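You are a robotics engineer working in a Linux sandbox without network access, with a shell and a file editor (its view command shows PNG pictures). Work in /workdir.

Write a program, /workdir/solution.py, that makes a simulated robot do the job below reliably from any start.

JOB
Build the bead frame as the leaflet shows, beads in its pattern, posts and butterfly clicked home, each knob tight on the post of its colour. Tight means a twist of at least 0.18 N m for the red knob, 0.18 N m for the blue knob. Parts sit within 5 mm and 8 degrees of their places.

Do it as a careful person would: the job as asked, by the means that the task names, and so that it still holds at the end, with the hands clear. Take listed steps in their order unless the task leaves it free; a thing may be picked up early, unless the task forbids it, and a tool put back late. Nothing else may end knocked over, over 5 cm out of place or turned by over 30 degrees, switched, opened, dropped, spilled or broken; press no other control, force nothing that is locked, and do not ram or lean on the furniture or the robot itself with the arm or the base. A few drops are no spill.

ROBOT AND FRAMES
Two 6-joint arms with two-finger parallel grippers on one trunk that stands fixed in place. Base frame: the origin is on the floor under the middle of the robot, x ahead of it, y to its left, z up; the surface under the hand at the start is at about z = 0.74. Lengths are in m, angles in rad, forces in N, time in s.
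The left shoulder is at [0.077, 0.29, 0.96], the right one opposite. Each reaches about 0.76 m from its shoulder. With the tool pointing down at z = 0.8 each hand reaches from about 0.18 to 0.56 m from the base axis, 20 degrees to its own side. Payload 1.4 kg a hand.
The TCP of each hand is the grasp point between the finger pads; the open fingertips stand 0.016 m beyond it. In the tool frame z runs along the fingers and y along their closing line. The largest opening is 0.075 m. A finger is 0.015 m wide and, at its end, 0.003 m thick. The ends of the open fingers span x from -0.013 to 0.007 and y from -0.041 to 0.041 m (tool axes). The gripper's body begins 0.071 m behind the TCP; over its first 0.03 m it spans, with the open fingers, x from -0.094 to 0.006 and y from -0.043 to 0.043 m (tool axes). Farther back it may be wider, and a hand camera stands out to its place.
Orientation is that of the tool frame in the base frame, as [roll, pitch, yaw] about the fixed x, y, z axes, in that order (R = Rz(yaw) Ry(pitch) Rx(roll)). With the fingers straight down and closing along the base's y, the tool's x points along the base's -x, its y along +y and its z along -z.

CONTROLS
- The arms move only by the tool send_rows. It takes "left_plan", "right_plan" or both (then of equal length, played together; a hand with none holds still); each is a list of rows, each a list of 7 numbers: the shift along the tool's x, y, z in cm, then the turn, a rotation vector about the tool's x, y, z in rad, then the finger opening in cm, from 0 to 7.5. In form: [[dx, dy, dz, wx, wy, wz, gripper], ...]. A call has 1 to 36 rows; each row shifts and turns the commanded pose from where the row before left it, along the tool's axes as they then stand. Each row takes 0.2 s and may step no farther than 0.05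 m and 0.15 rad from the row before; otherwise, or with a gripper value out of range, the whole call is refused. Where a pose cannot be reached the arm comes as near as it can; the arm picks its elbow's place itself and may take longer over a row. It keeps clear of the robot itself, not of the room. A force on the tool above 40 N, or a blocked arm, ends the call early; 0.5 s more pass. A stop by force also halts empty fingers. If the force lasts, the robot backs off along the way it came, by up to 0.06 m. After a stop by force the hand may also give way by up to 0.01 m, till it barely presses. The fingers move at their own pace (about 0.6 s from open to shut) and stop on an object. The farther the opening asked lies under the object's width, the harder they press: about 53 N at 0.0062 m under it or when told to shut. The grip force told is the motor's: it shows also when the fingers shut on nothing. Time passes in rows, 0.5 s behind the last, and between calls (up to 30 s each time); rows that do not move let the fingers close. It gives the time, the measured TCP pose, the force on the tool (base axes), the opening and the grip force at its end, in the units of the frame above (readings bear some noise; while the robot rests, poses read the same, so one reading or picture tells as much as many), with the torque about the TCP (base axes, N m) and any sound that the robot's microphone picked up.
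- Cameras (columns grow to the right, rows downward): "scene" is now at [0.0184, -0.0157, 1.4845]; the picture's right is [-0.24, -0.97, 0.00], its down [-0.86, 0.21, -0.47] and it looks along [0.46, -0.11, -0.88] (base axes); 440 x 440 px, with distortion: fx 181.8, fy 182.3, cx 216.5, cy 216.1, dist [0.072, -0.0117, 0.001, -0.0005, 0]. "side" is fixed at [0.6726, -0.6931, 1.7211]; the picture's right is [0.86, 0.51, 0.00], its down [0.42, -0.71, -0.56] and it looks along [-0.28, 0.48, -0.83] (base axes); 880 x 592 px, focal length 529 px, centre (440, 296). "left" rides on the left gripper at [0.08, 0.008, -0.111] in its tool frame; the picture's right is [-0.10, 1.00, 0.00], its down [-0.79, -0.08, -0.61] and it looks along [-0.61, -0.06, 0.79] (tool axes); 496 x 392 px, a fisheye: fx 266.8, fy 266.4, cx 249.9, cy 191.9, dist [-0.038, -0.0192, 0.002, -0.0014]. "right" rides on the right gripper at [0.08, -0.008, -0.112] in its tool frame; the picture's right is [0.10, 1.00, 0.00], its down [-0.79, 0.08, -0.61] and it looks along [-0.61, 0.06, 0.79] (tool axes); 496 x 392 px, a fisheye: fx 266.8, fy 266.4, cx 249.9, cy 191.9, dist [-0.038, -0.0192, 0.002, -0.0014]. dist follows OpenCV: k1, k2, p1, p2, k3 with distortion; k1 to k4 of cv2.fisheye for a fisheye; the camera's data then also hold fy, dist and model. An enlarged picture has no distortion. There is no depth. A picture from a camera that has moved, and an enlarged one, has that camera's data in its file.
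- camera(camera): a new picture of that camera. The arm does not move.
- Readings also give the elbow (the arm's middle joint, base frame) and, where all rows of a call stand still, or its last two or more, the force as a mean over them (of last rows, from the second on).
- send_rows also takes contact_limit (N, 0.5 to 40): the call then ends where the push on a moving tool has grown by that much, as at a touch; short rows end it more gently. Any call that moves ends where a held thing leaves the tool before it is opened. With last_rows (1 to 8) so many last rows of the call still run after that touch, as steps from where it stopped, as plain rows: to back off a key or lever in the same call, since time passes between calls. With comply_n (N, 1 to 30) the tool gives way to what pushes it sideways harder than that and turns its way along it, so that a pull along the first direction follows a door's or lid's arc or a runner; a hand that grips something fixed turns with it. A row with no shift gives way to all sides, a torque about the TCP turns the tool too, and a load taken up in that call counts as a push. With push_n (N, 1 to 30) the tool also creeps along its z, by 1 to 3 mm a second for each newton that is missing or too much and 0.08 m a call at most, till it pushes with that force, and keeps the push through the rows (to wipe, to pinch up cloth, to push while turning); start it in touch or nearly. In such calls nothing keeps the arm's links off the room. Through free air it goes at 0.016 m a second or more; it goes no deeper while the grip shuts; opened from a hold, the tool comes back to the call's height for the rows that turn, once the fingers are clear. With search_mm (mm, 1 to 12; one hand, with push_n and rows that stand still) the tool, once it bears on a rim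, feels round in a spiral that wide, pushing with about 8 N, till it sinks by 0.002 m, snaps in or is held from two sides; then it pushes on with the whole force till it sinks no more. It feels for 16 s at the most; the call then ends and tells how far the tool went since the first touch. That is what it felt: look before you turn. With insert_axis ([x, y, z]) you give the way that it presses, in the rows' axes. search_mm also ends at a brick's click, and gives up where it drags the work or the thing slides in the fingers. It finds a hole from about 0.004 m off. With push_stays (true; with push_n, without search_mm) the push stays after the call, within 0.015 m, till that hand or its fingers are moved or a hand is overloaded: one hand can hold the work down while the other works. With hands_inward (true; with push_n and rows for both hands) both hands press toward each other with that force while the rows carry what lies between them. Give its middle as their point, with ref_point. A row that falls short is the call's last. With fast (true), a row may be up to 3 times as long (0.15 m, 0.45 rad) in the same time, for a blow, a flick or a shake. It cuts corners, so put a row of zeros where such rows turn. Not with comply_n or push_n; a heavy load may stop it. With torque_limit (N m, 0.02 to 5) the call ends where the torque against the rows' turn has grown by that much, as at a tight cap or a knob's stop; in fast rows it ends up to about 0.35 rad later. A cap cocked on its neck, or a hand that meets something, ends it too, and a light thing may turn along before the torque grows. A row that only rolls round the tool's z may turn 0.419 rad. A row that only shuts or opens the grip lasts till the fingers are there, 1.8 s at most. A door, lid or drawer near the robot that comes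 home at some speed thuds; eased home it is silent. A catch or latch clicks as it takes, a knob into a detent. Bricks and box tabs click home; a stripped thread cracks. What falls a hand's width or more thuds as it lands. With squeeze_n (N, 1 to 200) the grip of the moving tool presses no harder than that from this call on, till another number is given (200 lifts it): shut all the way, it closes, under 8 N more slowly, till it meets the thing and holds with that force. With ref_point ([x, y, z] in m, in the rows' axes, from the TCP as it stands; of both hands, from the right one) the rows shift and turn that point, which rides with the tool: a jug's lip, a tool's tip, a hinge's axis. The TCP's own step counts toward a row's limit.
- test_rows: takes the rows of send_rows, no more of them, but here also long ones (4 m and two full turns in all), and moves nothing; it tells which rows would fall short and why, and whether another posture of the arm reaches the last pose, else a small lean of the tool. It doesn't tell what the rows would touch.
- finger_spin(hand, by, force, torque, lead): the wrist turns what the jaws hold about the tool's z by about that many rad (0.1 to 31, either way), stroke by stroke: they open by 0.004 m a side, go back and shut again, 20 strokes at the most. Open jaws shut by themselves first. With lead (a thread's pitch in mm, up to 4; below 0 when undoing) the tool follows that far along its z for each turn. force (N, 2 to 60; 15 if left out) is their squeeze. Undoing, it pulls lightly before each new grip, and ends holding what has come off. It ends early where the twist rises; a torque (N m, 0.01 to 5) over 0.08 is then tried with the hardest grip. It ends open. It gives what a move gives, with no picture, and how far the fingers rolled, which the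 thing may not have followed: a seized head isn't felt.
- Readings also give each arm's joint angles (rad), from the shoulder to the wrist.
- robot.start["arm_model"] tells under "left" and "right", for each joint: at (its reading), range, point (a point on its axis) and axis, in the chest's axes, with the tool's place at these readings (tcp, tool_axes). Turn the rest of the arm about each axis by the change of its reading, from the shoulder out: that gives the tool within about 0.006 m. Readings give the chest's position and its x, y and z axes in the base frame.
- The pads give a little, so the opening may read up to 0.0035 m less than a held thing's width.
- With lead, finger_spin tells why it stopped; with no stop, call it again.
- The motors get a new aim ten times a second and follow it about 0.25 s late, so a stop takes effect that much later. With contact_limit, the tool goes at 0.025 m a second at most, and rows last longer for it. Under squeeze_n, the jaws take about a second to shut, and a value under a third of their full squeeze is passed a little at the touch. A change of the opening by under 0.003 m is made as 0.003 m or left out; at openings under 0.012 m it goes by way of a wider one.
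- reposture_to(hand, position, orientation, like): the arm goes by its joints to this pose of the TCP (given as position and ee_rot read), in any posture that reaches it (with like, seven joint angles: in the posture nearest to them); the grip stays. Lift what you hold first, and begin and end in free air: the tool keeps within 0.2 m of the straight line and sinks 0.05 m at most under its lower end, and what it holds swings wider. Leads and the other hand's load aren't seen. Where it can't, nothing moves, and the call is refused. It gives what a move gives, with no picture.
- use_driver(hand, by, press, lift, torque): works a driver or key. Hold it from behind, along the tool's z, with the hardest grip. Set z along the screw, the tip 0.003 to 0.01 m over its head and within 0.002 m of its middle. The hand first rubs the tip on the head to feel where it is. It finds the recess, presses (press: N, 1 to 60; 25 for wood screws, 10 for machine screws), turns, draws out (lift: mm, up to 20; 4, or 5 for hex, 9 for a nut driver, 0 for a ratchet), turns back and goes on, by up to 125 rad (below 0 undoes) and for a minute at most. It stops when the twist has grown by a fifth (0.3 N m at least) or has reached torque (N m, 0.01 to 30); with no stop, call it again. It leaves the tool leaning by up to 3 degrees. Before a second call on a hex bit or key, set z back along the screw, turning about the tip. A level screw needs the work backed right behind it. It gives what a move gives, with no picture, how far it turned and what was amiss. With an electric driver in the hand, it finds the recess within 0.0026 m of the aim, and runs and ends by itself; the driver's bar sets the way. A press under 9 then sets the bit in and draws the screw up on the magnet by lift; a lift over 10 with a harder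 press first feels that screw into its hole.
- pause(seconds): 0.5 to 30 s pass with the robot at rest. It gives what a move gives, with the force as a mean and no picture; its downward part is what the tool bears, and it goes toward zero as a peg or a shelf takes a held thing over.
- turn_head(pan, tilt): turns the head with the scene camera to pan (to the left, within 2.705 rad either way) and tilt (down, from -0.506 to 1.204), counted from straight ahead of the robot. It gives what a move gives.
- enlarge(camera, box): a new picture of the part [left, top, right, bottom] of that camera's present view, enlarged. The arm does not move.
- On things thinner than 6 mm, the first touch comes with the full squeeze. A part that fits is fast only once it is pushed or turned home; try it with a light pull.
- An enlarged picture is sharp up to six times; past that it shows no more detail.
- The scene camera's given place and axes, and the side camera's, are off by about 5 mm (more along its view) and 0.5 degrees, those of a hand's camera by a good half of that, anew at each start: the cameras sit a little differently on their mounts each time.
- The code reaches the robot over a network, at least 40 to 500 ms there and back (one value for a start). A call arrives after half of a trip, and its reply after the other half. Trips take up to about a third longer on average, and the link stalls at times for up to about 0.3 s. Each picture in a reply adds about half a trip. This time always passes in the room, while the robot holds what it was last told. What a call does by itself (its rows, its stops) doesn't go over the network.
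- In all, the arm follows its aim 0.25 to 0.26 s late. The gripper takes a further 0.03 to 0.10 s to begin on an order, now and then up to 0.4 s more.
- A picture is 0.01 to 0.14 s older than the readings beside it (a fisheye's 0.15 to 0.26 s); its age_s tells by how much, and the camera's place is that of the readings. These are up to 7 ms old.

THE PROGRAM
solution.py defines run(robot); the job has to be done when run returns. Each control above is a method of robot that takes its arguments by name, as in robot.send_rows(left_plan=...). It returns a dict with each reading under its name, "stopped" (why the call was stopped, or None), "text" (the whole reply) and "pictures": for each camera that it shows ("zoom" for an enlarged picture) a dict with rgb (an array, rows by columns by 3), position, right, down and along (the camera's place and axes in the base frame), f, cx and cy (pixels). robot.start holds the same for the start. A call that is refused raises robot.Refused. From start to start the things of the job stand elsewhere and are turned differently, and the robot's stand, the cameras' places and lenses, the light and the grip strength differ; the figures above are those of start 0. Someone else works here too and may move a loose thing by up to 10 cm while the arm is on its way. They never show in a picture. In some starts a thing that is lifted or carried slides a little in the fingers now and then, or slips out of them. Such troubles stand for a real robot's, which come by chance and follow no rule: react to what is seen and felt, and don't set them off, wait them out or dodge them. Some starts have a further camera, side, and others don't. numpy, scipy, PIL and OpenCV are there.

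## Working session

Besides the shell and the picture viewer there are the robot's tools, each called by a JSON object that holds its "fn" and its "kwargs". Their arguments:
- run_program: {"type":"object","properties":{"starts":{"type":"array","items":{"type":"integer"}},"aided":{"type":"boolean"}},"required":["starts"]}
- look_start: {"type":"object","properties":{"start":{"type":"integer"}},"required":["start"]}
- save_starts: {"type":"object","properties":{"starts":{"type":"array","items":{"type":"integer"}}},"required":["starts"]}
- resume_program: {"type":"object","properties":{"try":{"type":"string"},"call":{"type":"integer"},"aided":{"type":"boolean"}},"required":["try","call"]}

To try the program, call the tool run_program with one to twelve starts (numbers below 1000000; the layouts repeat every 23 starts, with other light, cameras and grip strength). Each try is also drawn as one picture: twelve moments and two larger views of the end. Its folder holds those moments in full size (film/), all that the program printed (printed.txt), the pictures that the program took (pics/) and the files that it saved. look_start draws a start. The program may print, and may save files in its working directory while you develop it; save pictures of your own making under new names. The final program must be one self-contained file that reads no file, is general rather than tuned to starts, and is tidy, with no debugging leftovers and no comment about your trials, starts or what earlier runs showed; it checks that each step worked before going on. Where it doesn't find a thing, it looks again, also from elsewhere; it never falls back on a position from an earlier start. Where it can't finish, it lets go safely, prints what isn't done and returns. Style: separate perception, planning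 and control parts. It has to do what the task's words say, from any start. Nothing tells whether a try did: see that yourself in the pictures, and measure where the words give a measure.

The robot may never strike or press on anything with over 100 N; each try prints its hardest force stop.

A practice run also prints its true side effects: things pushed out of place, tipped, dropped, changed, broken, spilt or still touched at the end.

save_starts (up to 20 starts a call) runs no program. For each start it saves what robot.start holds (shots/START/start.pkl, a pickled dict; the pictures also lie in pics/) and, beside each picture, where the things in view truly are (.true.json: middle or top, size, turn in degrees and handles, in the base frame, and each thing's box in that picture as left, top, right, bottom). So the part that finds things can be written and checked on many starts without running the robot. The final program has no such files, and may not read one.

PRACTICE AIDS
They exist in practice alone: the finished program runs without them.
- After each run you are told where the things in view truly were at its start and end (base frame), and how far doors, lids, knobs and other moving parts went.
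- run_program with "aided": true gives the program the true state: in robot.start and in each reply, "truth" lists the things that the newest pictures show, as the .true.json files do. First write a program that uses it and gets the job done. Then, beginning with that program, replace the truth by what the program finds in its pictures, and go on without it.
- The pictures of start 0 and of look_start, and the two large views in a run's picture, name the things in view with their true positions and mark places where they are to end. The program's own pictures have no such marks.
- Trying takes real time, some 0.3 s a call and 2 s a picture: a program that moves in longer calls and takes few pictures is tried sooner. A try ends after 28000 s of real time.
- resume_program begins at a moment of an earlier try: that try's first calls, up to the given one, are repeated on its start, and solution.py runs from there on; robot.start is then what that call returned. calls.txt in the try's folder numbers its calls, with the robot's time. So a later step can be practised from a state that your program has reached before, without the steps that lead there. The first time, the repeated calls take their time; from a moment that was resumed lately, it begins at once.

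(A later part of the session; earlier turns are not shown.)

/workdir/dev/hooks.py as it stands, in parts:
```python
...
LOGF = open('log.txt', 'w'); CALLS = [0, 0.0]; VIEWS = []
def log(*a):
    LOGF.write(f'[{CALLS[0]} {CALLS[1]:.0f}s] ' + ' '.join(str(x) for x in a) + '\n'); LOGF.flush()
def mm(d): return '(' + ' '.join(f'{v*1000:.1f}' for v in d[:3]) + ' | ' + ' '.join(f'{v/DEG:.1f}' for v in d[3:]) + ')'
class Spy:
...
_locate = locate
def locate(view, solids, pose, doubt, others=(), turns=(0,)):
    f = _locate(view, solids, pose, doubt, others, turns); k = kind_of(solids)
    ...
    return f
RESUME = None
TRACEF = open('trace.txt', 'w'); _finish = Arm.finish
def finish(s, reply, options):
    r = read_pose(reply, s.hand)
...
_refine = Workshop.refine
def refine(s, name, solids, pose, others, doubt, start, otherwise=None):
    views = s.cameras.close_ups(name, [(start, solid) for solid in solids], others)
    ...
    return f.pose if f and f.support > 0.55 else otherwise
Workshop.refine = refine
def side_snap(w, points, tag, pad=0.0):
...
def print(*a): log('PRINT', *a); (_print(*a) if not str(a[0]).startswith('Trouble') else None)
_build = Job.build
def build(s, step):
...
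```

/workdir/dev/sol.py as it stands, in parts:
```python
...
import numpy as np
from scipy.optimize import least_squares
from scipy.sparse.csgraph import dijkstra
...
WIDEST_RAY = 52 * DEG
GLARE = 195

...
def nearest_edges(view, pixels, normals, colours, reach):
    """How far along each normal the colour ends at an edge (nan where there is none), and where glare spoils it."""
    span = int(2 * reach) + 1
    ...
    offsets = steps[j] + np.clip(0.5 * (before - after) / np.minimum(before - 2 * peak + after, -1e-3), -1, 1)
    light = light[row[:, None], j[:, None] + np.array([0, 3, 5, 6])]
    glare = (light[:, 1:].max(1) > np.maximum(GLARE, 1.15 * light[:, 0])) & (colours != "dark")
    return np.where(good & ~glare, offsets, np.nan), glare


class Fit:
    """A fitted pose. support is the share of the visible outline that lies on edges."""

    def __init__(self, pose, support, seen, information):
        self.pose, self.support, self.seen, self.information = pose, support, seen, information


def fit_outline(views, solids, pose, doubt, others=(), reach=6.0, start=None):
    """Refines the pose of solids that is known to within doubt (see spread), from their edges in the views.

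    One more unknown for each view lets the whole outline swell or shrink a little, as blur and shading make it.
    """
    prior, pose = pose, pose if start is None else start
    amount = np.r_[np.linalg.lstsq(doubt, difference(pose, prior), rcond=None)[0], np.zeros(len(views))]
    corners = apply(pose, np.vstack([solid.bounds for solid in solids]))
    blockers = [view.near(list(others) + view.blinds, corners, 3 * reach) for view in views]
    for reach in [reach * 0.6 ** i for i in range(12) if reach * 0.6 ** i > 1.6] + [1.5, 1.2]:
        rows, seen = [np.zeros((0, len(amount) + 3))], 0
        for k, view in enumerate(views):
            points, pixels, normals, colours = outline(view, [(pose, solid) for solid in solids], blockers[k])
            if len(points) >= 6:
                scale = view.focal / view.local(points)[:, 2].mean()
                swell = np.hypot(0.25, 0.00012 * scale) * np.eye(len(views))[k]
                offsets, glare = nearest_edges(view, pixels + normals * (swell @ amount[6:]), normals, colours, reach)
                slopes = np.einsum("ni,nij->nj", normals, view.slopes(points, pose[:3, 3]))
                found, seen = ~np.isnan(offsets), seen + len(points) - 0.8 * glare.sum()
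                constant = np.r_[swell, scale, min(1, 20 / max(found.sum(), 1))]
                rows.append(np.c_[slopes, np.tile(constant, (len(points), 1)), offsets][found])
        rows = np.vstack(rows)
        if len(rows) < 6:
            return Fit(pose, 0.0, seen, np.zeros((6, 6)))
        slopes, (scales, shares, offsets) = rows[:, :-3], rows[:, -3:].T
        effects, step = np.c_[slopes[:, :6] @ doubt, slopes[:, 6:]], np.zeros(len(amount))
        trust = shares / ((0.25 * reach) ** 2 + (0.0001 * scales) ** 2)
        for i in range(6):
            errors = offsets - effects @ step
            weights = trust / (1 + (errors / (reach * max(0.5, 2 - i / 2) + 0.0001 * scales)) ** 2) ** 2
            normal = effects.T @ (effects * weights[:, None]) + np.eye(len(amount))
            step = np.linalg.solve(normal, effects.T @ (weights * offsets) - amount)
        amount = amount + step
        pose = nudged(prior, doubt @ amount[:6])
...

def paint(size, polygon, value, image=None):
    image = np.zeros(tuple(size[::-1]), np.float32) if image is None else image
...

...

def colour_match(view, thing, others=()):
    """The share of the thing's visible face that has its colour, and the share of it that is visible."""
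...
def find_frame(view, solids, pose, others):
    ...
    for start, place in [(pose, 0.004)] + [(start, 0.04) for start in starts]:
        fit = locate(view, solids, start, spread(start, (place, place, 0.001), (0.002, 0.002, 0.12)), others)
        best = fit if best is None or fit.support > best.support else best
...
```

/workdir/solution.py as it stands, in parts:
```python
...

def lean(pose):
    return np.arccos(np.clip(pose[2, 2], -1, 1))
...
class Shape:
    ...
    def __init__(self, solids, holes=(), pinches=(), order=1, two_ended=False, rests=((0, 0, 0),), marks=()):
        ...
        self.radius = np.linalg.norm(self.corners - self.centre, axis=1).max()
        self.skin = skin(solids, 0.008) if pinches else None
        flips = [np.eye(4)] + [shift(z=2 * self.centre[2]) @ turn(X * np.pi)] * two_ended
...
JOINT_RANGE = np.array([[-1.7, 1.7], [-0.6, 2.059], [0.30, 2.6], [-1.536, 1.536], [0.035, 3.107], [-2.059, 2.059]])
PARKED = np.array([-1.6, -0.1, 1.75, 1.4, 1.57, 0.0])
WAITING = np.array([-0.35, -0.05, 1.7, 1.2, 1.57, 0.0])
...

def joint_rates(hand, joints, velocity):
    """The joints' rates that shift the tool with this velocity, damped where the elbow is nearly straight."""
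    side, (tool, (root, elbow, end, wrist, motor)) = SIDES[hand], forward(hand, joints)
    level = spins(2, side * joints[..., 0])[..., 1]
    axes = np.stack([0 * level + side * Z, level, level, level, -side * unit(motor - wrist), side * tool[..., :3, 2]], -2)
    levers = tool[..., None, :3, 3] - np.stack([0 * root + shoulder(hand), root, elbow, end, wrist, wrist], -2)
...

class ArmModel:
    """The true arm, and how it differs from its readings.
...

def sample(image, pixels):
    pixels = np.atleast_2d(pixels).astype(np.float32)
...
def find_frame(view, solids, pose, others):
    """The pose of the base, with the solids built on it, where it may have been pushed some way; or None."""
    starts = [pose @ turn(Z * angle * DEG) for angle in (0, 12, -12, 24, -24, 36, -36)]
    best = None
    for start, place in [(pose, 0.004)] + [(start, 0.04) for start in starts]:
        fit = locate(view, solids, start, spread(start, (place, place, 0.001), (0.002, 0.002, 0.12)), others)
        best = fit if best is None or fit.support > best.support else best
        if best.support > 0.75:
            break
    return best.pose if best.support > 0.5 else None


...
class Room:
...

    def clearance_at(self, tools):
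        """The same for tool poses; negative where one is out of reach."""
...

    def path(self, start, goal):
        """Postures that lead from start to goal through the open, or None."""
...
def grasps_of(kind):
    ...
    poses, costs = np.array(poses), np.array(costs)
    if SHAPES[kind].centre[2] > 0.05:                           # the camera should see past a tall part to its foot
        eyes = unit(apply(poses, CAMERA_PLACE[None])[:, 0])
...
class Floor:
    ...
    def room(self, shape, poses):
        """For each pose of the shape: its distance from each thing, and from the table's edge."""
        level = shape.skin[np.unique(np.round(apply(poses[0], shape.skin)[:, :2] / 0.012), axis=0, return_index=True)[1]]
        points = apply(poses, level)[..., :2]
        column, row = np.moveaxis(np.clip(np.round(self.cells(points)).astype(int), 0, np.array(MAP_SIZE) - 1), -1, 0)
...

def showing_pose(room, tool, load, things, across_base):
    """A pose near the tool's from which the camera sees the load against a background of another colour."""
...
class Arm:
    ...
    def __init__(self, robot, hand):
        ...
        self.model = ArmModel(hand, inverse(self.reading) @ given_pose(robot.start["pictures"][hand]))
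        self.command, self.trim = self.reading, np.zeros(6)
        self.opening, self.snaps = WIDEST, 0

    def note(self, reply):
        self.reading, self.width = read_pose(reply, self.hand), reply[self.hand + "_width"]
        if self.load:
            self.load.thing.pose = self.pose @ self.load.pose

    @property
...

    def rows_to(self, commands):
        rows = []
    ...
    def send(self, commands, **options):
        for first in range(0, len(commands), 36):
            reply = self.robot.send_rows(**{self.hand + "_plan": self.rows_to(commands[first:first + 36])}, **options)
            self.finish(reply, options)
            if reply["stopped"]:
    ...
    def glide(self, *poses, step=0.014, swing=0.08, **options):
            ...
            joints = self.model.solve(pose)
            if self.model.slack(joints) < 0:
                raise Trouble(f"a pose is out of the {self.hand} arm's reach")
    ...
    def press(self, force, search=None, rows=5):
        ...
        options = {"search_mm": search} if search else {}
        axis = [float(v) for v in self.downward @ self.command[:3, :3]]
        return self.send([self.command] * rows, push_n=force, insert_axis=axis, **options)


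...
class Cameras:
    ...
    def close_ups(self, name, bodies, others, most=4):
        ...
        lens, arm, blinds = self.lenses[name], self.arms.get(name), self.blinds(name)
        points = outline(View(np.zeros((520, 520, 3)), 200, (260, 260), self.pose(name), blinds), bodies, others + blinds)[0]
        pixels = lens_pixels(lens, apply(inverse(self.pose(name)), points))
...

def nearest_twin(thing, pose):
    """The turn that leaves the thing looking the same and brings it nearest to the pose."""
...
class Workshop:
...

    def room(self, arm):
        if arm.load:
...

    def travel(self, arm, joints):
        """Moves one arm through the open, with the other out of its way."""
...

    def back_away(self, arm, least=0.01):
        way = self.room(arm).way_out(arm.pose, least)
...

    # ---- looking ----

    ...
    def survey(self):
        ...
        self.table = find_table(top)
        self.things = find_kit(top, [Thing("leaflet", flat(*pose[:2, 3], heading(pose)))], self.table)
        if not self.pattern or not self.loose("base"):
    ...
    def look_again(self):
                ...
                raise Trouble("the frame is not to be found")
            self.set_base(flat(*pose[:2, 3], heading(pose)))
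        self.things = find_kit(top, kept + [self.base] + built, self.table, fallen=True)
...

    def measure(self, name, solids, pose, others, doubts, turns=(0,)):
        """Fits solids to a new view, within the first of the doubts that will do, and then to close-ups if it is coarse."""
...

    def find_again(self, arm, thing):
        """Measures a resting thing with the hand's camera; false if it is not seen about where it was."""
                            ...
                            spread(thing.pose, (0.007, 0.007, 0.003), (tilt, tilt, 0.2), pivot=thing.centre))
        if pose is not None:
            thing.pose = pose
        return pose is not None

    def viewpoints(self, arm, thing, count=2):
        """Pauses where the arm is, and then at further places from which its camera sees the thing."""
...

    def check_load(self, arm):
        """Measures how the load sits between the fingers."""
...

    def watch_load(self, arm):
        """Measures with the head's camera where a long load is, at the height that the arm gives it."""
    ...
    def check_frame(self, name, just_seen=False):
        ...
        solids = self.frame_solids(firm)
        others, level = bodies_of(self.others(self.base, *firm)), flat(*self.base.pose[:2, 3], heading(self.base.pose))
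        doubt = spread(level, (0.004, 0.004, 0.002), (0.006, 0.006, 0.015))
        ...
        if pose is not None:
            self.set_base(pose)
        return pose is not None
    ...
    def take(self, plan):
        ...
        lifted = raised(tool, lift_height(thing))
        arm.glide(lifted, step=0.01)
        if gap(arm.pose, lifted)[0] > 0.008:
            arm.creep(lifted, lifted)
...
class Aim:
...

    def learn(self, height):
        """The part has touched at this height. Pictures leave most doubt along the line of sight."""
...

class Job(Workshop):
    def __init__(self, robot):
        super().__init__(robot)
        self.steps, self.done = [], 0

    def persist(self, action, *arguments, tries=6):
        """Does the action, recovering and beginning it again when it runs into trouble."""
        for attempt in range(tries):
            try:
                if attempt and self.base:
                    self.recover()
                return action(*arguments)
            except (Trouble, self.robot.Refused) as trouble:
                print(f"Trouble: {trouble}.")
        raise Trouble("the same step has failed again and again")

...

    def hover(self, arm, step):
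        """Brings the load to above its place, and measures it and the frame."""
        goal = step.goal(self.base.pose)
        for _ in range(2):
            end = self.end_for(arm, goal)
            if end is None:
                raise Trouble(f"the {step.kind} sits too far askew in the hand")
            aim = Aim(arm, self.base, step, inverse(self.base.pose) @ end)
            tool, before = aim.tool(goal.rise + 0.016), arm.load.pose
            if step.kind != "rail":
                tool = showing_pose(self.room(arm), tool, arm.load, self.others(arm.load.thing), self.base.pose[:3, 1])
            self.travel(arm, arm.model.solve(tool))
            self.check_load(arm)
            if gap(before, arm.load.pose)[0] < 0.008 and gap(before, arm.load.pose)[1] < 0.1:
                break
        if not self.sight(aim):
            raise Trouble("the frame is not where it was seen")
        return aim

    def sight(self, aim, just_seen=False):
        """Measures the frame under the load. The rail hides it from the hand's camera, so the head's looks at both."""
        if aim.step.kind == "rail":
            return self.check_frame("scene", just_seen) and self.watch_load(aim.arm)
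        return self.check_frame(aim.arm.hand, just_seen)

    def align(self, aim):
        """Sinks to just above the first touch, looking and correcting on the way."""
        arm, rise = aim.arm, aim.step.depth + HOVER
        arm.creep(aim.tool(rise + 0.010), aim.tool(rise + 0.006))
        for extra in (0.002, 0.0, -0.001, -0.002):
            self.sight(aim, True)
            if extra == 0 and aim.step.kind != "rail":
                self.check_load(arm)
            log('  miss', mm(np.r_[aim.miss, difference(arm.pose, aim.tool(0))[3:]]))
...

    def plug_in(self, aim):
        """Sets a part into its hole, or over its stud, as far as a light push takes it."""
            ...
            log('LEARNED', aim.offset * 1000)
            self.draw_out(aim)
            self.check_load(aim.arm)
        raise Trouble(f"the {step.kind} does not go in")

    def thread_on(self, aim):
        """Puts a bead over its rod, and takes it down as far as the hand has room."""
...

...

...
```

```bash
cd /workdir && cat runs/034_start0/log.txt | cut -c1-400; cat runs/034_start0/trace.txt; cd dev; python3 - <<'EOF'
from off import *
L=pickle.load(open('../runs/034_start0/k.pkl','rb'))
for tag,q,c,F,M,st in L:
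    tl=forward('left',q)[0]
    J=np.array([difference(forward('left',q+1e-5*np.eye(6)[i])[0],tl)/1e-5 for i in range(6)])
    print(tag,'dq',(c-q).round(3),'tau',(-J@np.r_[F,M]).round(2),F)
EOF
```

```text
[0] right at [ 0.051 -0.522  1.018] read-cmd (1.0 1.4 -0.2 | 0.2 0.1 -0.0) trim (0.0 0.0 0.0 | 0.0 0.0 0.0) F [0.9, 3.7, -2.4] M [0.02, 0.01, -0.06] w 0.075  
[0] left at [0.311 0.12  0.973] read-cmd (0.0 0.0 0.1 | -0.1 -0.1 0.0) trim (0.0 0.0 0.0 | 0.0 0.0 0.0) F [-0.5, -0.1, -0.5] M [-0.02, -0.01, 0.0] w 0.0  
[0] left at [0.443 0.136 0.799] read-cmd (-0.5 -1.5 1.0 | -0.1 0.2 0.2) trim (0.0 0.0 0.0 | 0.0 0.0 0.0) F [0.0, 0.1, 2.0] M [0.01, 0.14, 0.01] w 0.0  
[0] left at [0.442 0.136 0.787] read-cmd (-1.2 -1.3 -0.1 | -0.0 0.4 0.1) trim (0.0 0.0 0.0 | 0.0 0.0 0.0) F [-1.2, -0.5, 2.7] M [0.0, 0.05, 0.02] w 0.0  
[0] left at [0.442 0.135 0.751] read-cmd (-1.0 -1.6 -36.0 | -0.1 0.3 0.2) trim (0.0 0.0 0.0 | 0.0 0.0 0.0) F [-0.8, -0.6, 2.2] M [0.03, 0.06, 0.02] w 0.0 PUSH 
[0] left at [0.443 0.136 0.748] read-cmd (-0.9 -1.3 -3.3 | -0.1 0.3 0.2) trim (0.0 0.0 0.0 | 0.0 0.0 0.0) F [-1.3, -1.4, 2.5] M [-0.01, -0.02, 0.08] w 0.0 PUSH 
[0] left at [0.442 0.135 0.748] read-cmd (-0.1 -0.4 0.1 | -0.0 -0.1 -0.1) trim (0.0 0.0 0.0 | 0.0 0.0 0.0) F [-2.1, 0.4, 1.2] M [0.0, -0.11, 0.01] w 0.0  
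[0] left at [0.442 0.135 0.748] read-cmd (-0.1 -0.4 0.1 | -0.0 -0.1 -0.1) trim (0.0 0.0 0.0 | 0.0 0.0 0.0) F [-2.5, 0.2, 0.7] M [-0.02, -0.08, 0.0] w 0.0  
[0] left at [0.441 0.136 0.746] read-cmd (11.6 -5.3 9.7 | -1.2 -2.9 -0.0) trim (0.0 0.0 0.0 | 0.0 0.0 0.0) F [-6.5, 2.1, 18.0] M [-0.07, -0.1, 0.01] w 0.0  
[0] left at [0.441 0.136 0.746] read-cmd (11.6 -5.3 9.7 | -1.2 -2.9 -0.0) trim (0.0 0.0 0.0 | 0.0 0.0 0.0) F [-7.0, 3.4, 17.7] M [-0.02, -0.08, 0.01] w 0.0  
[0] left at [0.44  0.136 0.744] read-cmd (23.9 -10.9 19.1 | -2.6 -5.9 -0.1) trim (0.0 0.0 0.0 | 0.0 0.0 0.0) F [-15.3, 5.8, 27.0] M [-0.14, -0.27, 0.0] w 0.0  
[0] left at [0.44  0.136 0.745] read-cmd (24.0 -10.9 19.2 | -2.6 -5.9 -0.1) trim (0.0 0.0 0.0 | 0.0 0.0 0.0) F [-13.1, 6.3, 27.4] M [-0.15, -0.29, 0.0] w 0.0  
[0] left at [0.437 0.138 0.739] read-cmd (34.1 -14.9 24.0 | -3.6 -8.4 0.0) trim (0.0 0.0 0.0 | 0.0 0.0 0.0) F [-11.3, 5.0, 31.8] M [-0.23, -0.34, -0.07] w 0.0  
[0] left at [0.437 0.138 0.739] read-cmd (0.0 0.1 -0.1 | 0.0 0.0 0.0) trim (0.0 0.0 0.0 | 0.0 0.0 0.0) F [-11.8, 4.9, 30.7] M [-0.15, -0.31, -0.03] w 0.0  
[0] left at [0.444 0.133 0.746] read-cmd (55.1 -25.5 40.5 | -6.0 -13.9 -0.1) trim (0.0 0.0 0.0 | 0.0 0.0 0.0) F [-7.1, 3.7, 11.7] M [-0.06, -0.08, -0.03] w 0.0  STOP
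[0] left at [0.444 0.133 0.746] read-cmd (0.0 -0.2 0.0 | 0.0 0.1 -0.1) trim (0.0 0.0 0.0 | 0.0 0.0 0.0) F [-7.2, 3.8, 11.5] M [-0.11, -0.15, -0.04] w 0.0  
[0] left at [0.448 0.134 0.746] read-cmd (78.0 -33.4 51.3 | -8.2 -19.2 0.1) trim (0.0 0.0 0.0 | 0.0 0.0 0.0) F [-4.2, 0.8, 9.8] M [-0.07, -0.06, -0.02] w 0.0  STOP
[0] left at [0.448 0.133 0.746] read-cmd (0.1 -0.1 0.0 | 0.0 0.0 0.0) trim (0.0 0.0 0.0 | 0.0 0.0 0.0) F [-3.8, 1.7, 7.0] M [-0.08, -0.19, 0.03] w 0.0  
[0] left at [0.45  0.133 0.745] read-cmd (99.3 -42.7 60.8 | -10.5 -24.6 0.1) trim (0.0 0.0 0.0 | 0.0 0.0 0.0) F [-2.4, 1.8, 7.8] M [-0.08, -0.07, 0.0] w 0.0  STOP
[0] left at [0.45  0.133 0.745] read-cmd (0.1 0.0 0.1 | 0.0 0.0 0.0) trim (0.0 0.0 0.0 | 0.0 0.0 0.0) F [-2.7, 1.7, 5.0] M [-0.09, -0.13, 0.03] w 0.0  
air dq [-0.004  0.     0.004 -0.01  -0.002 -0.006] tau [-0.37  0.87  0.34  0.1   0.15 -0.07] [-1.2, -0.5, 2.7]
0 dq [-0.001  0.    -0.002  0.003 -0.     0.   ] tau [-0.34 -0.14 -0.76 -0.33  0.12 -0.02] [-2.5, 0.2, 0.7]
3 dq [-0.001  0.009  0.004  0.042 -0.001  0.001] tau [ 0.16  5.41  1.07  0.67 -0.15  0.03] [-7.0, 3.4, 17.7]
6 dq [-0.001  0.02   0.008  0.085 -0.001  0.001] tau [ 0.25  8.    0.72  0.73 -0.2   0.03] [-13.1, 6.3, 27.4]
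9 dq [ 0. -0. -0.  0.  0.  0.] tau [-0.1   9.5   2.05  1.46 -0.07  0.02] [-11.8, 4.9, 30.7]
12 dq [-0.     0.     0.002 -0.004  0.001  0.   ] tau [ 0.22  3.03 -0.47  0.06 -0.1   0.04] [-7.2, 3.8, 11.5]
16 dq [-0.    -0.     0.001 -0.    -0.    -0.   ] tau [ 0.06  2.13  0.16  0.35 -0.06 -0.02] [-3.8, 1.7, 7.0]
20 dq [ 0.     0.     0.    -0.001  0.     0.   ] tau [ 0.24  1.5   0.04  0.26 -0.1  -0.02] [-2.7, 1.7, 5.0]
```

```bash
cd /workdir && cat dev/ed.py && PYTHONPATH=dev python3 - <<'EOF'
from ed import *
# ---------- vision
sub(D,'''    """How far along each normal the colour ends at an edge (nan where there is none), and where glare spoils it."""''',
'''    """How far along each normal the colour ends at an edge (nan where there is none), and where glare or gloom hides it."""''')
sub(D,'''    light = light[row[:, None], j[:, None] + np.array([0, 3, 5, 6])]
    glare = (light[:, 1:].max(1) > np.maximum(GLARE, 1.15 * light[:, 0])) & (colours != "dark")
    return np.where(good & ~glare, offsets, np.nan), glare
''','''    gloom = ~good & (light[:, span - 2:span + 2].max(1) < GLOOM)
    light = light[row[:, None], j[:, None] + np.array([0, 3, 5, 6])]
    glare = light[:, 1:].max(1) > np.maximum(GLARE, 1.15 * light[:, 0])
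    return np.where(good, offsets, np.nan), (glare | gloom) & (colours != "dark")
''')
sub(D,"GLARE = 195","GLARE, GLOOM = 195, 20")
between(D,"class Fit:","def paint(",'''class Fit:
    """A fitted pose. support is the share of the visible outline that lies on edges.

    firmness is the same share with each point counted by its say in the pose, so that the end of a rod weighs as much
    as a side. loose is the nudge that moves the points without an edge by a pixel, and the others least.
    """

    def __init__(self, pose, seen, support=0.0, firmness=0.0, information=np.zeros((6, 6)), loose=np.zeros(6)):
        self.pose, self.seen, self.support, self.information, self.loose = pose, seen, support, information, loose
        self.merit = (support + firmness) / 2


def fit_outline(views, solids, pose, doubt, others=(), reach=6.0, start=None):
    """Refines the pose of solids that is known to within doubt (see spread), from their edges in the views.

    One more unknown for each view lets the whole outline swell or shrink a little, as blur and shading make it.
    """
    prior, pose = pose, pose if start is None else start
    amount = np.r_[np.linalg.lstsq(doubt, difference(pose, prior), rcond=None)[0], np.zeros(len(views))]
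    corners = apply(pose, np.vstack([solid.bounds for solid in solids]))
    blockers = [view.near(list(others) + view.blinds, corners, 3 * reach) for view in views]
    for reach in [reach * 0.6 ** i for i in range(12) if reach * 0.6 ** i > 1.6] + [1.5, 1.2]:
        rows, seen = [np.zeros((0, len(amount) + 3))], 0
        for k, view in enumerate(views):
            points, pixels, normals, colours = outline(view, [(pose, solid) for solid in solids], blockers[k])
            if len(points) >= 6:
                scale = view.focal / view.local(points)[:, 2].mean()
                swell = np.hypot(0.25, 0.00012 * scale) * np.eye(len(views))[k]
                offsets, spoilt = nearest_edges(view, pixels + normals * (swell @ amount[6:]), normals, colours, reach)
                slopes = np.einsum("ni,nij->nj", normals, view.slopes(points, pose[:3, 3]))
                seen += len(points) - 0.8 * spoilt.sum()
                constant = np.r_[swell, scale, min(1, 20 / max(np.isfinite(offsets).sum(), 1))]
                rows.append(np.c_[slopes, np.tile(constant, (len(points), 1)), offsets][~spoilt])
        rows = np.vstack(rows)
        slopes, (scales, shares, offsets) = rows[:, :-3], rows[:, -3:].T
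        if np.isfinite(offsets).sum() < 6:
            return Fit(pose, seen)
        offsets, effects = np.nan_to_num(offsets, nan=1e6), np.c_[slopes[:, :6] @ doubt, slopes[:, 6:]]
        trust, step = shares / ((0.25 * reach) ** 2 + (0.0001 * scales) ** 2), np.zeros(len(amount))
        for i in range(6):
            errors = offsets - effects @ step
            weights = trust / (1 + (errors / (reach * max(0.5, 2 - i / 2) + 0.0001 * scales)) ** 2) ** 2
            normal = effects.T @ (effects * weights[:, None]) + np.eye(len(amount))
            step = np.linalg.solve(normal, effects.T @ (weights * offsets) - amount)
        amount = amount + step
        pose = nudged(prior, doubt @ amount[:6])
    whole = slopes.T @ (slopes * weights[:, None])
    information = whole[:6, :6] - whole[:6, 6:] @ np.linalg.solve(whole[6:, 6:] + np.eye(len(views)), whole[6:, :6])
    on_edge, swollen = np.abs(errors) < 1.0 + 0.0004 * scales, 0.1 * max(0, np.abs(amount[6:]).max() - 3)
    normal = effects.T @ (effects * trust[:, None]) + np.eye(len(amount))
    say = trust * (effects * np.linalg.solve(normal, effects.T).T).sum(1)
    loose = eigh(effects.T @ (effects * (trust * ~on_edge)[:, None]), normal)[1][:, -1]
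    return Fit(pose, seen, on_edge.sum() / seen - swollen, say @ on_edge / say.sum() - swollen, information,
               doubt @ loose[:6] / np.abs(effects @ loose).max())


''')
between(D,"def locate(","def colour_match(",'''def locate(views, solids, pose, doubt, others=(), turns=(0,)):
    """The best fit within the doubt.

    It starts from the pose's rough match or the pose itself, also turned about its z, and then from places along the
    way that the edges found so far leave open.
    """
    reach = np.clip(0.003 * views[0].focal / np.linalg.norm(pose[:3, 3] - views[0].eye), 6, 16)
    best = None
    for start, angle in itertools.product((rough_match(views[0], solids, pose, doubt, others), pose), turns):
        fit = fit_outline(views, solids, pose @ turn(Z * angle), doubt, others, reach, start @ turn(Z * angle))
        if best is None or fit.merit > best.merit:
            best, prior = fit, pose @ turn(Z * angle)
        if best.merit > 0.88:
            return best
    for start in [nudged(best.pose, best.loose * 2 * reach * k) for k in (1, -1, 2, -2, 3, -3) if best.support > 0.4]:
        if best.merit < 0.88 and np.linalg.norm(np.linalg.solve(doubt, difference(start, prior))) < 4:
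            fit = fit_outline(views, solids, prior, doubt, others, reach, start)
            best = fit if fit.merit > best.merit + 0.03 else best
    return best


''')
sub(A,"from scipy.optimize","from scipy.linalg import eigh\nfrom scipy.optimize")
sub(E,"fit = locate(view, solids, start,","fit = locate([view], solids, start,")
EOF
grep -n "locate(" src/*.py dev/hooks.py
```

```text
def sub(f,a,b,n=1):
    s=open(f).read(); assert s.count(a)>=1,(f,a); open(f,'w').write(s.replace(a,b,n))
def between(f,a,b,new):
    s=open(f).read(); i=s.index(a); j=s.index(b,i) if b else len(s); open(f,'w').write(s[:i]+new+s[j:])
A,B,C,D,E,P,G,H,J=['/workdir/src/'+n+'.py' for n in 'a_geometry b_parts c_robot d_vision e_survey f_planning g_control h_workshop i_job'.split()]
src/d_vision.py:289:def locate(views, solids, pose, doubt, others=(), turns=(0,)):
src/e_survey.py:160:        fit = locate([view], solids, start, spread(start, (place, place, 0.001), (0.002, 0.002, 0.12)), others)
src/h_workshop.py:152:            fit = locate(view, solids, pose, doubt, others, turns)
dev/hooks.py:65:def locate(view, solids, pose, doubt, others=(), turns=(0,)):
dev/hooks.py:66:    f = _locate(view, solids, pose, doubt, others, turns); k = kind_of(solids)
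```

```bash
cd /workdir && PYTHONPATH=dev python3 - <<'EOF'
from ed import *
# ---------- robot
between(C,"def joint_rates(","class ArmModel",'''def joint_effects(hand, joints):
    """The tool's nudge for a radian of each joint, as rows."""
    side, (tool, (root, elbow, end, wrist, motor)) = SIDES[hand], forward(hand, joints)
    level = spins(2, side * joints[..., 0])[..., 1]
    axes = np.stack([0 * level + side * Z, level, level, level, -side * unit(motor - wrist), side * tool[..., :3, 2]], -2)
    levers = tool[..., None, :3, 3] - np.stack([0 * root + shoulder(hand), root, elbow, end, wrist, wrist], -2)
    return np.concatenate([np.cross(axes, levers), axes], -1)


def joint_rates(hand, joints, velocity):
    """The joints' rates that shift the tool with this velocity, damped where the elbow is nearly straight."""
    effects = joint_effects(hand, joints)
    normal = effects @ np.swapaxes(effects, -1, -2) + 1e-4 * np.eye(6)
    return np.linalg.solve(normal, (effects[..., :3] @ velocity)[..., None])[..., 0]


''')
sub(C,"PARKED = np","STIFFNESS = np.array([400, 400, 400, 11, 11, 9])     # of the joints, in N m per radian\nPARKED = np")
# ---------- vision
sub(D,'''def sample(image, pixels):''','''def blank_view(pose, blinds):
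    """A wide view without a picture, to tell what a camera would see."""
    return View(np.zeros((520, 520, 3)), 200, (260, 260), pose, blinds)


def sample(image, pixels):''')
sub(E,'''    starts = [pose @ turn(Z * angle * DEG) for angle in (0, 12, -12, 24, -24, 36, -36)]
    best = None
    for start, place in [(pose, 0.004)] + [(start, 0.04) for start in starts]:
        fit = locate([view], solids, start, spread(start, (place, place, 0.001), (0.002, 0.002, 0.12)), others)
        best = fit if best is None or fit.support > best.support else best
        if best.support > 0.75:
            break
    return best.pose if best.support > 0.5 else None
''','''    best = None
    for angle, place in [(0, 0.004)] + [(angle, 0.04) for angle in (0, 12, -12, 24, -24, 36, -36)]:
        start = level(pose) @ turn(Z * angle * DEG)
        fit = locate([view], solids, start, spread(start, (place, place, 0.001), (0.002, 0.002, 0.12)), others)
        best = fit if best is None or fit.merit > best.merit else best
        if best.merit > 0.75:
            break
    return level(best.pose) if best.merit > 0.5 else None
''')
sub(A,'''def lean(pose):''','''def level(pose):
    """The upright pose on the table under this one."""
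    return flat(*pose[:2, 3], heading(pose))


def lean(pose):''')
sub(C,"level = spins(2, side * joints[..., 0])[..., 1]","sideways = spins(2, side * joints[..., 0])[..., 1]")
sub(C,"[0 * level + side * Z, level, level, level, ","[0 * root + side * Z, *[sideways] * 3, ")
sub(B,'''        self.skin = skin(''','''        self.tall = self.centre[2] > 0.05
        self.skin = skin(''')
# ---------- planning
sub(P,"if SHAPES[kind].centre[2] > 0.05:                           #","if SHAPES[kind].tall:                                       #")
sub(P,'''        level = shape.skin[np.unique(np.round(apply(poses[0], shape.skin)[:, :2] / 0.012), axis=0, return_index=True)[1]]
        points = apply(poses, level)[..., :2]''','''        sparse = shape.skin[np.unique(np.round(apply(poses[0], shape.skin)[:, :2] / 0.012), axis=0, return_index=True)[1]]
        points = apply(poses, sparse)[..., :2]''')
between(P,"    def clearance_at(","    def path(",'''    def clearance_at(self, tools, slack=0.03):
        """The same for tool poses; negative where one is out of reach."""
        joints = self.model.solve(np.reshape(tools, (-1, 4, 4)))
        return np.where(self.model.slack(joints) > slack, self.clearance(joints), -1)

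    def way_out(self, tool, least=0.03, roomy=ROOMY):
        """The end of a straight move from a tight place into the open, or None."""
        back, inward = -tool[:3, 2], tool[:3, 0]
        steps = np.r_[0, 0.006, np.arange(0.012, 0.14 if roomy == ROOMY else 0.2, 0.012)]
        slack = min(0.03, self.model.slack(self.model.solve(tool)) - 0.02)
        for way in (back, Z, unit(back + Z), unit(back + inward), inward):
            tools = np.array([frame(way * step) @ tool for step in steps])
            clear = self.clearance_at(tools[:7], slack)
            if not (clear[-1] > roomy and least <= steps[6]) and clear[1:].min() > min(0, clear[0] - 0.001):
                clear = np.r_[clear, self.clearance_at(tools[7:], slack)]
            passable = np.cumprod(clear >= min(clear[0] - 0.0005, 0.003)) > 0
            free = np.flatnonzero(passable & (clear > roomy) & (steps[:len(clear)] >= least))
            if len(free):
                return tools[free[0]]
        return None

''')
between(P,"def showing_pose(",None,'''def showing_pose(room, tool, load, things, across_base, head):
    """A pose near the tool's in which the cameras see the load against a background of another colour."""
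    options, model = [], room.model
    for offset in (0, 0.04, -0.04, 0.065, -0.065):
        pose = frame(offset * across_base) @ tool
        if room.clearance_at(between(tool, pose, 6)).min() > 0.008:
            views = [blank_view(pose @ model.mount, [(pose, solid) for solid in gripper_solids(load.width)])]
            views += [blank_view(head, arm_bodies(model, model.solve(pose), load.width))] * int(load.thing.shape.tall)
            bodies, merit = Thing(load.thing.kind, pose @ load.pose).bodies(), 0
            foot = min(apply(place, solid.corners)[:, 2].min() for place, solid in bodies) + TENON * ("post" in load.thing.kind)
            for view in views:
                heights = outline(view, bodies, bodies_of(things) + view.blinds)[0][:, 2]
                merit += np.sqrt(len(heights) + 5 * (heights < foot + 0.02).sum())
            options.append((merit * (1 - abs(offset)), offset))
    return frame(max(options, default=(0, 0))[1] * across_base) @ tool
''')
# ---------- control
sub(G,"        self.command, self.trim = self.reading, np.zeros(6)\n        self.opening, self.snaps = WIDEST, 0\n",
"        self.opening, self.snaps = WIDEST, 0\n        self.start_afresh()\n\n    def start_afresh(self):\n        \"\"\"Takes the command to be where the arm is, without trim for friction or bracing for a push.\"\"\"\n        self.command, self.trim, self.bracing = self.reading, np.zeros(6), np.eye(4)\n")
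sub(G,'''> 0.04:
            self.command, self.trim = self.reading, np.zeros(6)''','''> 0.04:
            self.start_afresh()''')
sub(G,'''        self.command, self.trim = self.reading, np.zeros(6)
        reply = self.send(self.commands_along(route))''','''        self.start_afresh()
        reply = self.send(self.commands_along(route))''')
between(G,"    def rows_to(","    def finish(",'''    def rows_through(self, commands):
        steps = [inverse(a) @ b for a, b in zip(commands, commands[1:])]
        return {self.hand + "_plan": [[float(v) for v in (*step[:3, 3] * 100, *rotation_vector(step[:3, :3]), self.opening * 100)]
                                      for step in steps]}

''')
sub(G,'''            reply = self.robot.send_rows(**{self.hand + "_plan": self.rows_to(commands[first:first + 36])}, **options)
''','''            part = [self.command, *commands[first:first + 36]]
            reply = self.robot.send_rows(**self.rows_through(part), **options)
            self.command = part[-1]
''')
sub(G,"if self.model.slack(joints) < 0:","if self.model.slack(joints) < -0.12:")
sub(G,'''        axis = [float(v) for v in self.downward @ self.command[:3, :3]]
        return self.send([self.command] * rows, push_n=force, insert_axis=axis, **options)
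''','''        axis = [float(v) for v in self.downward @ (self.command @ self.bracing)[:3, :3]]
        return self.send([self.command] * rows, push_n=force, insert_axis=axis, **options)

    def brace(self, force):
        """Winds each soft joint up by as much as it gives under this downward push, so that the push stays straight."""
        joints = solve_joints(self.hand, self.reading)
        wound = forward(self.hand, joints - force * joint_effects(self.hand, joints)[:, 2] / STIFFNESS)[0]
        before, self.bracing = self.bracing, inverse(self.reading) @ wound
        rows = self.rows_through([before, *between(before, self.bracing, 3 + int(gap(before, self.bracing)[0] / 0.015))])
        self.finish(self.robot.send_rows(**rows), {})
''')
sub(G,"outline(View(np.zeros((520, 520, 3)), 200, (260, 260), self.pose(name), blinds), bodies","outline(blank_view(self.pose(name), blinds), bodies")
# ---------- workshop
between(H,"    def room(self, arm):","    def travel(",'''    def room(self, arm, margin=None):
        things = self.others(arm.load.thing) if arm.load else self.things
        load = arm.load and (arm.load.thing, arm.load.pose)
        return Room(arm.model, things, max(arm.width, arm.opening), load, margin or self.margin)

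    # ---- moving ----

    def go(self, arm, joints):
        """Moves to a posture by a roomy way; failing that, it first edges out of where it is, then takes a narrow way."""
        route = self.room(arm).path(arm.joints, joints)
        if route is None and self.back_away(arm, 0.0, self.margin):
            route = self.room(arm).path(arm.joints, joints)
        for margin in (0.012, 0.005):
            route = self.room(arm, margin).path(arm.joints, joints) if route is None else route
        if route is None:
            raise Trouble(f"there is no clear way for the {arm.hand} arm")
        arm.follow(route)

''')
between(H,"    def back_away(","    # ---- looking",'''    def back_away(self, arm, least=0.01, roomy=ROOMY):
        way = self.room(arm).way_out(arm.pose, least, roomy)
        if way is not None:
            arm.glide(way)
        return way is not None

''')
sub(H,'''[Thing("leaflet", flat(*pose[:2, 3], heading(pose)))]''','''[Thing("leaflet", level(pose))]''')
sub(H,"            self.set_base(flat(*pose[:2, 3], heading(pose)))","            self.set_base(pose)")
between(H,"    def measure(","    def find_again(",'''    def measure(self, name, solids, pose, others, doubts, turns=(0,), also=()):
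        """Fits solids to a new view, within the first of the doubts that will do, and then to close-ups if it is coarse.

        also holds views from other cameras that count as well.
        """
        corners = apply(pose, np.vstack([solid.bounds for solid in solids]))
        view, best = self.cameras.look(name, corners, 0.014), None
        for doubt in doubts:
            fit = locate([view, *also], solids, pose, doubt, others, turns)
            if best is None or fit.merit > best[0].merit + 0.06:
                best = fit, doubt
            if best[0].merit > 0.85:
                break
        fit, doubt = best
        if fit.support < 0.5 or fit.seen < 15:
            return None
        if view.focal < 1.8 * self.cameras.lenses[name]["f"]:
            return self.refine(name, solids, pose, others, doubt, fit.pose, fit.pose, also)
        return fit.pose

    def refine(self, name, solids, pose, others, doubt, start, otherwise=None, also=()):
        views = self.cameras.close_ups(name, [(start, solid) for solid in solids], others)
        fit = views and fit_outline([*views, *also], solids, pose, doubt, others, 8.0, start)
        return fit.pose if fit and fit.support > 0.55 else otherwise

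    def examine(self, name, thing, *doubts, also=()):
        """The thing's pose in a new view of the place where it should be, or None."""
        turns = np.array([0, 1, -1]) * 15 * DEG if "knob" in thing.kind else (0,)
        pose = self.measure(name, thing.shape.details, thing.pose, bodies_of(self.others(thing)), doubts, turns, also)
        return None if pose is None else pose @ nearest_twin(Thing(thing.kind, pose), thing.pose)

''')
between(H,"    def check_load(","    def watch_load(",'''    def check_load(self, arm, least=0.0, also=()):
        """Measures how the load sits between the fingers; a change of less than least is put down to a poor view."""
        load, tool = arm.load, arm.pose
        pose = self.examine(arm.hand, load.thing, *(
            spread(load.thing.pose, (slide, 0.001, 0.7 * slide), (0.008, 10 * slide, 0.008), tool[:3, :3], tool[:3, 3])
            for slide in (0.002, 0.006, 0.015)), also=also)
        if pose is not None and stray(load.thing.shape, pose, load.thing.pose) >= least:
            load.thing.pose, load.pose = pose, inverse(arm.pose) @ pose
        return pose is not None

    def head_views(self, thing):
        """A view of the thing from the head, set right by the frame that it also shows; none if that is hidden."""
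        view = self.cameras.look("scene", np.vstack([corners_of(thing), corners_of(self.base)]), 0.01)
        doubt = spread(self.base.pose, [0.003] * 3, [0.003] * 3)
        fit = fit_outline([view], self.base.shape.solids, self.base.pose, doubt, bodies_of(self.others(self.base)))
        log('  head view', mm(difference(fit.pose, self.base.pose)), round(fit.support, 2), fit.seen)
        view.pose = self.base.pose @ inverse(fit.pose) @ view.pose
        return [view] if fit.support > 0.6 and fit.seen > 60 else []

''')
sub(H,'''def nearest_twin(''','''def stray(shape, a, b):
    """How far the shape's farthest point moves from one pose to the other."""
    return np.linalg.norm(apply(a, shape.corners) - apply(b, shape.corners), axis=1).max()


def nearest_twin(''')
between(H,"        others, level = bodies_of(","        if pose is not None:\n            self.set_base(pose)\n        return pose is not None\n\n    # ---- handling",'''        others, guess = bodies_of(self.others(self.base, *firm)), level(self.base.pose)
        doubt = spread(guess, (0.004, 0.004, 0.002), (0.006, 0.006, 0.015))
        pose = self.refine(name, solids, guess, others, doubt, self.base.pose) if just_seen else None
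        if pose is None:
            pose = self.measure(name, solids, guess, others, [doubt])
''')
sub(H,"        arm.glide(lifted, step=0.01)\n","        arm.glide(*between(tool, lifted, 4))\n")
# ---------- job
between(J,"    def hover(","    def sight(",'''    def hover(self, arm, step):
        """Brings the load to above its place, and measures it and the frame."""
        for _ in range(2):
            end = self.end_for(arm, step.goal(self.base.pose))
            if end is None:
                raise Trouble(f"the {step.kind} sits too far askew in the hand")
            aim = Aim(arm, self.base, step, inverse(self.base.pose) @ end)
            self.travel(arm, arm.model.solve(self.showing(aim)))
            if self.size_up(aim) < 0.012:
                break
        return aim

    def showing(self, aim):
        arm, tool = aim.arm, aim.tool(aim.step.depth + HOVER + 0.016)
        if aim.step.kind == "rail":
            return tool
        return showing_pose(self.room(arm), tool, arm.load, self.others(arm.load.thing), self.base.pose[:3, 1],
                            self.cameras.pose("scene"))

    def size_up(self, aim):
        """Measures the load and the frame, and tells how far the load has moved in the fingers."""
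        load, before = aim.arm.load, aim.arm.load.pose
        self.check_load(aim.arm)
        if not self.sight(aim):
            raise Trouble("the frame is not where it was seen")
        if load.thing.shape.tall and (also := self.head_views(load.thing)):
            self.check_load(aim.arm, also=also)
        return stray(load.thing.shape, load.pose, before)

''')
sub(J,'''            if extra == 0 and aim.step.kind != "rail":
                self.check_load(arm)''','''            if extra == 0 and aim.step.kind != "rail":
                self.check_load(arm, 0.003)''')
between(J,"    def plug_in(","    def thread_on(",'''    def try_again(self, aim):
        """Lifts the load off and measures it anew; what touches have taught holds only if it has not moved."""
        self.draw_out(aim)
        aim.arm.glide(self.showing(aim))
        if self.size_up(aim) > 0.002:
            aim.offset = np.zeros(3)

    def plug_in(self, aim):
        """Sets a part into its hole, or over its stud, as far as a light push takes it."""
        arm, step = aim.arm, aim.step
        inside = step.short + min(0.005, (step.depth - step.short) / 2)
        for attempt in range(4):
            self.align(aim)
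            self.bear_down(aim, step.short - 0.002)
            touch = aim.height
            if touch > max(step.depth - 0.006, inside - 0.0008) and (attempt > 1 or not arm.load.thing.shape.tall):
                arm.press(8, 4)
                self.bear_down(aim, step.short - 0.002)
            if step.short + 0.003 < aim.height < step.depth - 0.006:
                self.bear_down(aim, step.short, 9)
            if aim.height < inside:
                return
            aim.learn(touch - step.depth + 0.0005)
            log('LEARNED', aim.offset * 1000)
            self.try_again(aim)
        raise Trouble(f"the {step.kind} does not go in")

''')
between(J,"    def learn(","class Job",'''    def learn(self, excess):
        """The part has touched while it seemed so much too high. Pictures leave most doubt along the line of sight."""
        sight = unit((self.arm.pose @ self.arm.model.mount)[:3, 3] - apply(self.base.pose @ self.seat, Z * 0))
        self.offset = np.clip(self.offset + sight * excess / max(sight[2], 0.4), -0.008, 0.008)


''')
sub(J,'''            self.draw_out(aim)
            self.check_load(arm)
        else:''','''            self.try_again(aim)
        else:''')
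between(J,"    def click_home(","    def set_in(",'''    def click_home(self, aim, snaps):
        """Pushes harder and harder till the part is heard to snap in."""
        arm, start = aim.arm, aim.arm.pose
        for force in (9, 13, 17, 21, 25, 30):
            if arm.snaps > snaps or np.linalg.norm(difference(arm.pose, start)[:2]) > 0.008:
                break
            arm.brace(force - 3)
            arm.press(force)
            log('  click', force, mm(np.r_[aim.miss, 0, 0, 0]))
        arm.brace(0)
        arm.press(1)
        if arm.snaps == snaps:
            raise Trouble(f"the {aim.step.kind} has not clicked home")

''')
sub(J,"torque_limit=0.25","torque_limit=0.4")
sub(J,"drags[-1] > 0.22","drags[-1] > 0.28")
sub(J,'''                if np.abs(off).max() < 0.005:
                    return''','''                sight = unit(part.centre - self.cameras.pose(arm.hand)[:3, 3])
                if np.linalg.norm(off - 0.5 * sight * (off @ sight)) < 0.005:
                    return''')
sub(J,'''            except (Trouble, self.robot.Refused) as trouble:
                print(f"Trouble: {trouble}.")
        raise''','''            except self.mishaps as trouble:
                log(traceback.format_exc() * (not isinstance(trouble, Trouble)))
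                print(f"Trouble: {trouble}.")
        raise''')
sub(J,"            except (Trouble, self.robot.Refused) as trouble:","            except self.mishaps as trouble:")
sub(J,"        self.steps, self.done = [], 0\n",'''        self.steps, self.done = [], 0

    @property
    def mishaps(self):
        """Besides troubles and refusals: what a calculation raises when a picture gives it nothing to work on."""
        return Trouble, self.robot.Refused, ValueError, IndexError, np.linalg.LinAlgError, cv2.error
''')
# ---------- hooks
K='/workdir/dev/hooks.py'
between(K,"def locate(","RESUME = None",'''def locate(views, solids, pose, doubt, others=(), turns=(0,)):
    f = _locate(views, solids, pose, doubt, others, turns); k = kind_of(solids)
    log('  fit', k, len(views), mm(difference(f.pose, pose)), f'sup {f.support:.2f} mer {f.merit:.2f} n {f.seen:.0f}')
    pics(f'f{CALLS[0]:04d}_{k.replace(" ", "")}.jpg', [overlay(v, solids, [(pose, (255, 0, 255)), (f.pose, (0, 255, 255))]) for v in views])
    return f
def pics(name, ims):
    h = max(i.shape[0] for i in ims); Image.fromarray(np.hstack([np.pad(i, ((0, h - i.shape[0]), (0, 0), (0, 0))) for i in ims])).save(name, quality=85)
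''')
between(K,"def refine(","Workshop.refine = refine",'''def refine(s, name, solids, pose, others, doubt, start, otherwise=None, also=()):
    views = s.cameras.close_ups(name, [(start, solid) for solid in solids], others); views = views and [*views, *also]
    f = views and fit_outline(views, solids, pose, doubt, others, 8.0, start); k = kind_of(solids)
    if f:
        log('  refine', k, len(views), mm(difference(f.pose, start)), f'sup {f.support:.2f} mer {f.merit:.2f} n {f.seen:.0f} z {f.pose[2,3]:.4f}')
        pics(f'r{CALLS[0]:04d}_{k.replace(" ", "")}.jpg', [overlay(v, solids, [(f.pose, (0, 255, 255))]) for v in views])
    return f.pose if f and f.support > 0.55 else otherwise
''')
sub(K,"def log(*a):\n","def log(*a):\n    if a == ('',): return\n")
sub(K,"_build = Job.build",'''_cal = Workshop.calibrate
def calibrate(s, count):
    _cal(s, count); log('  calibrated', len(s.cameras.calibration.sightings), *[(h, (m.errors[:6] / DEG).round(1).tolist(), (m.shift * 1000).round().tolist()) for h, m in s.models.items()])
    if count == 3: checkpoint(s, 'ready')
Workshop.calibrate = calibrate
_build = Job.build''')
EOF
./build.sh dev/hooks.py && python3 -m pyflakes solution.py 2>/dev/null | head; cd dev && (python3 dry.py 0 1 2 3 4 5 6 7 8 9 10 11 > /tmp/a.txt & python3 dry.py 12 13 14 15 16 17 18 19 20 21 22 > /tmp/b.txt; wait; cat /tmp/a.txt /tmp/b.txt)
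```

```text
207 342
0  site(0.28,0.01,-90) moves 3 [] 35s
1  site(0.33,0.02,90) moves 4 ['FAIL drum [0.76 0.27] r=0.699'] 13s
2  site(0.37,-0.29,-90) moves 1 [] 14s
3  site(0.34,0.05,90) moves 6 [] 28s
4  site(0.32,-0.01,90) moves 4 [] 21s
5  site(0.32,0.02,-90) moves 4 [] 34s
6  site(0.33,-0.05,-90) moves 3 [] 25s
7  site(0.35,-0.34,-105) moves 5 [] 27s
8  site(0.33,-0.34,90) moves 1 ['FAIL butterfly [ 0.47 -0.79] r=0.634'] 18s
9  site(0.33,0.01,-90) moves 5 ['FAIL cube [0.75 0.15] r=0.710'] 36s
10  site(0.29,-0.33,-90) moves 2 [] 15s
11  site(0.33,0.04,-90) moves 5 ['FAIL red knob [ 0.77 -0.42] r=0.719'] 24s
207 342
12  site(0.33,0.02,90) moves 4 [] 20s
13  site(0.34,0.05,-90) moves 5 [] 35s
14  site(0.34,0.05,-90) moves 8 [] 40s
15  site(0.32,0.04,90) moves 5 ['FAIL blue knob [ 0.75 -0.4 ] r=0.693'] 40s
16  site(0.33,0.04,-90) moves 5 [] 35s
17  site(0.33,-0.04,-90) moves 4 [] 28s
18  site(0.30,0.02,-90) moves 5 [] 27s
19  site(0.33,-0.01,-90) moves 6 [] 29s
20  site(0.32,0.01,-90) moves 5 [] 19s
21  site(0.33,0.07,90) moves 5 [] 32s
22  site(0.33,0.05,-90) moves 4 [] 21s
```

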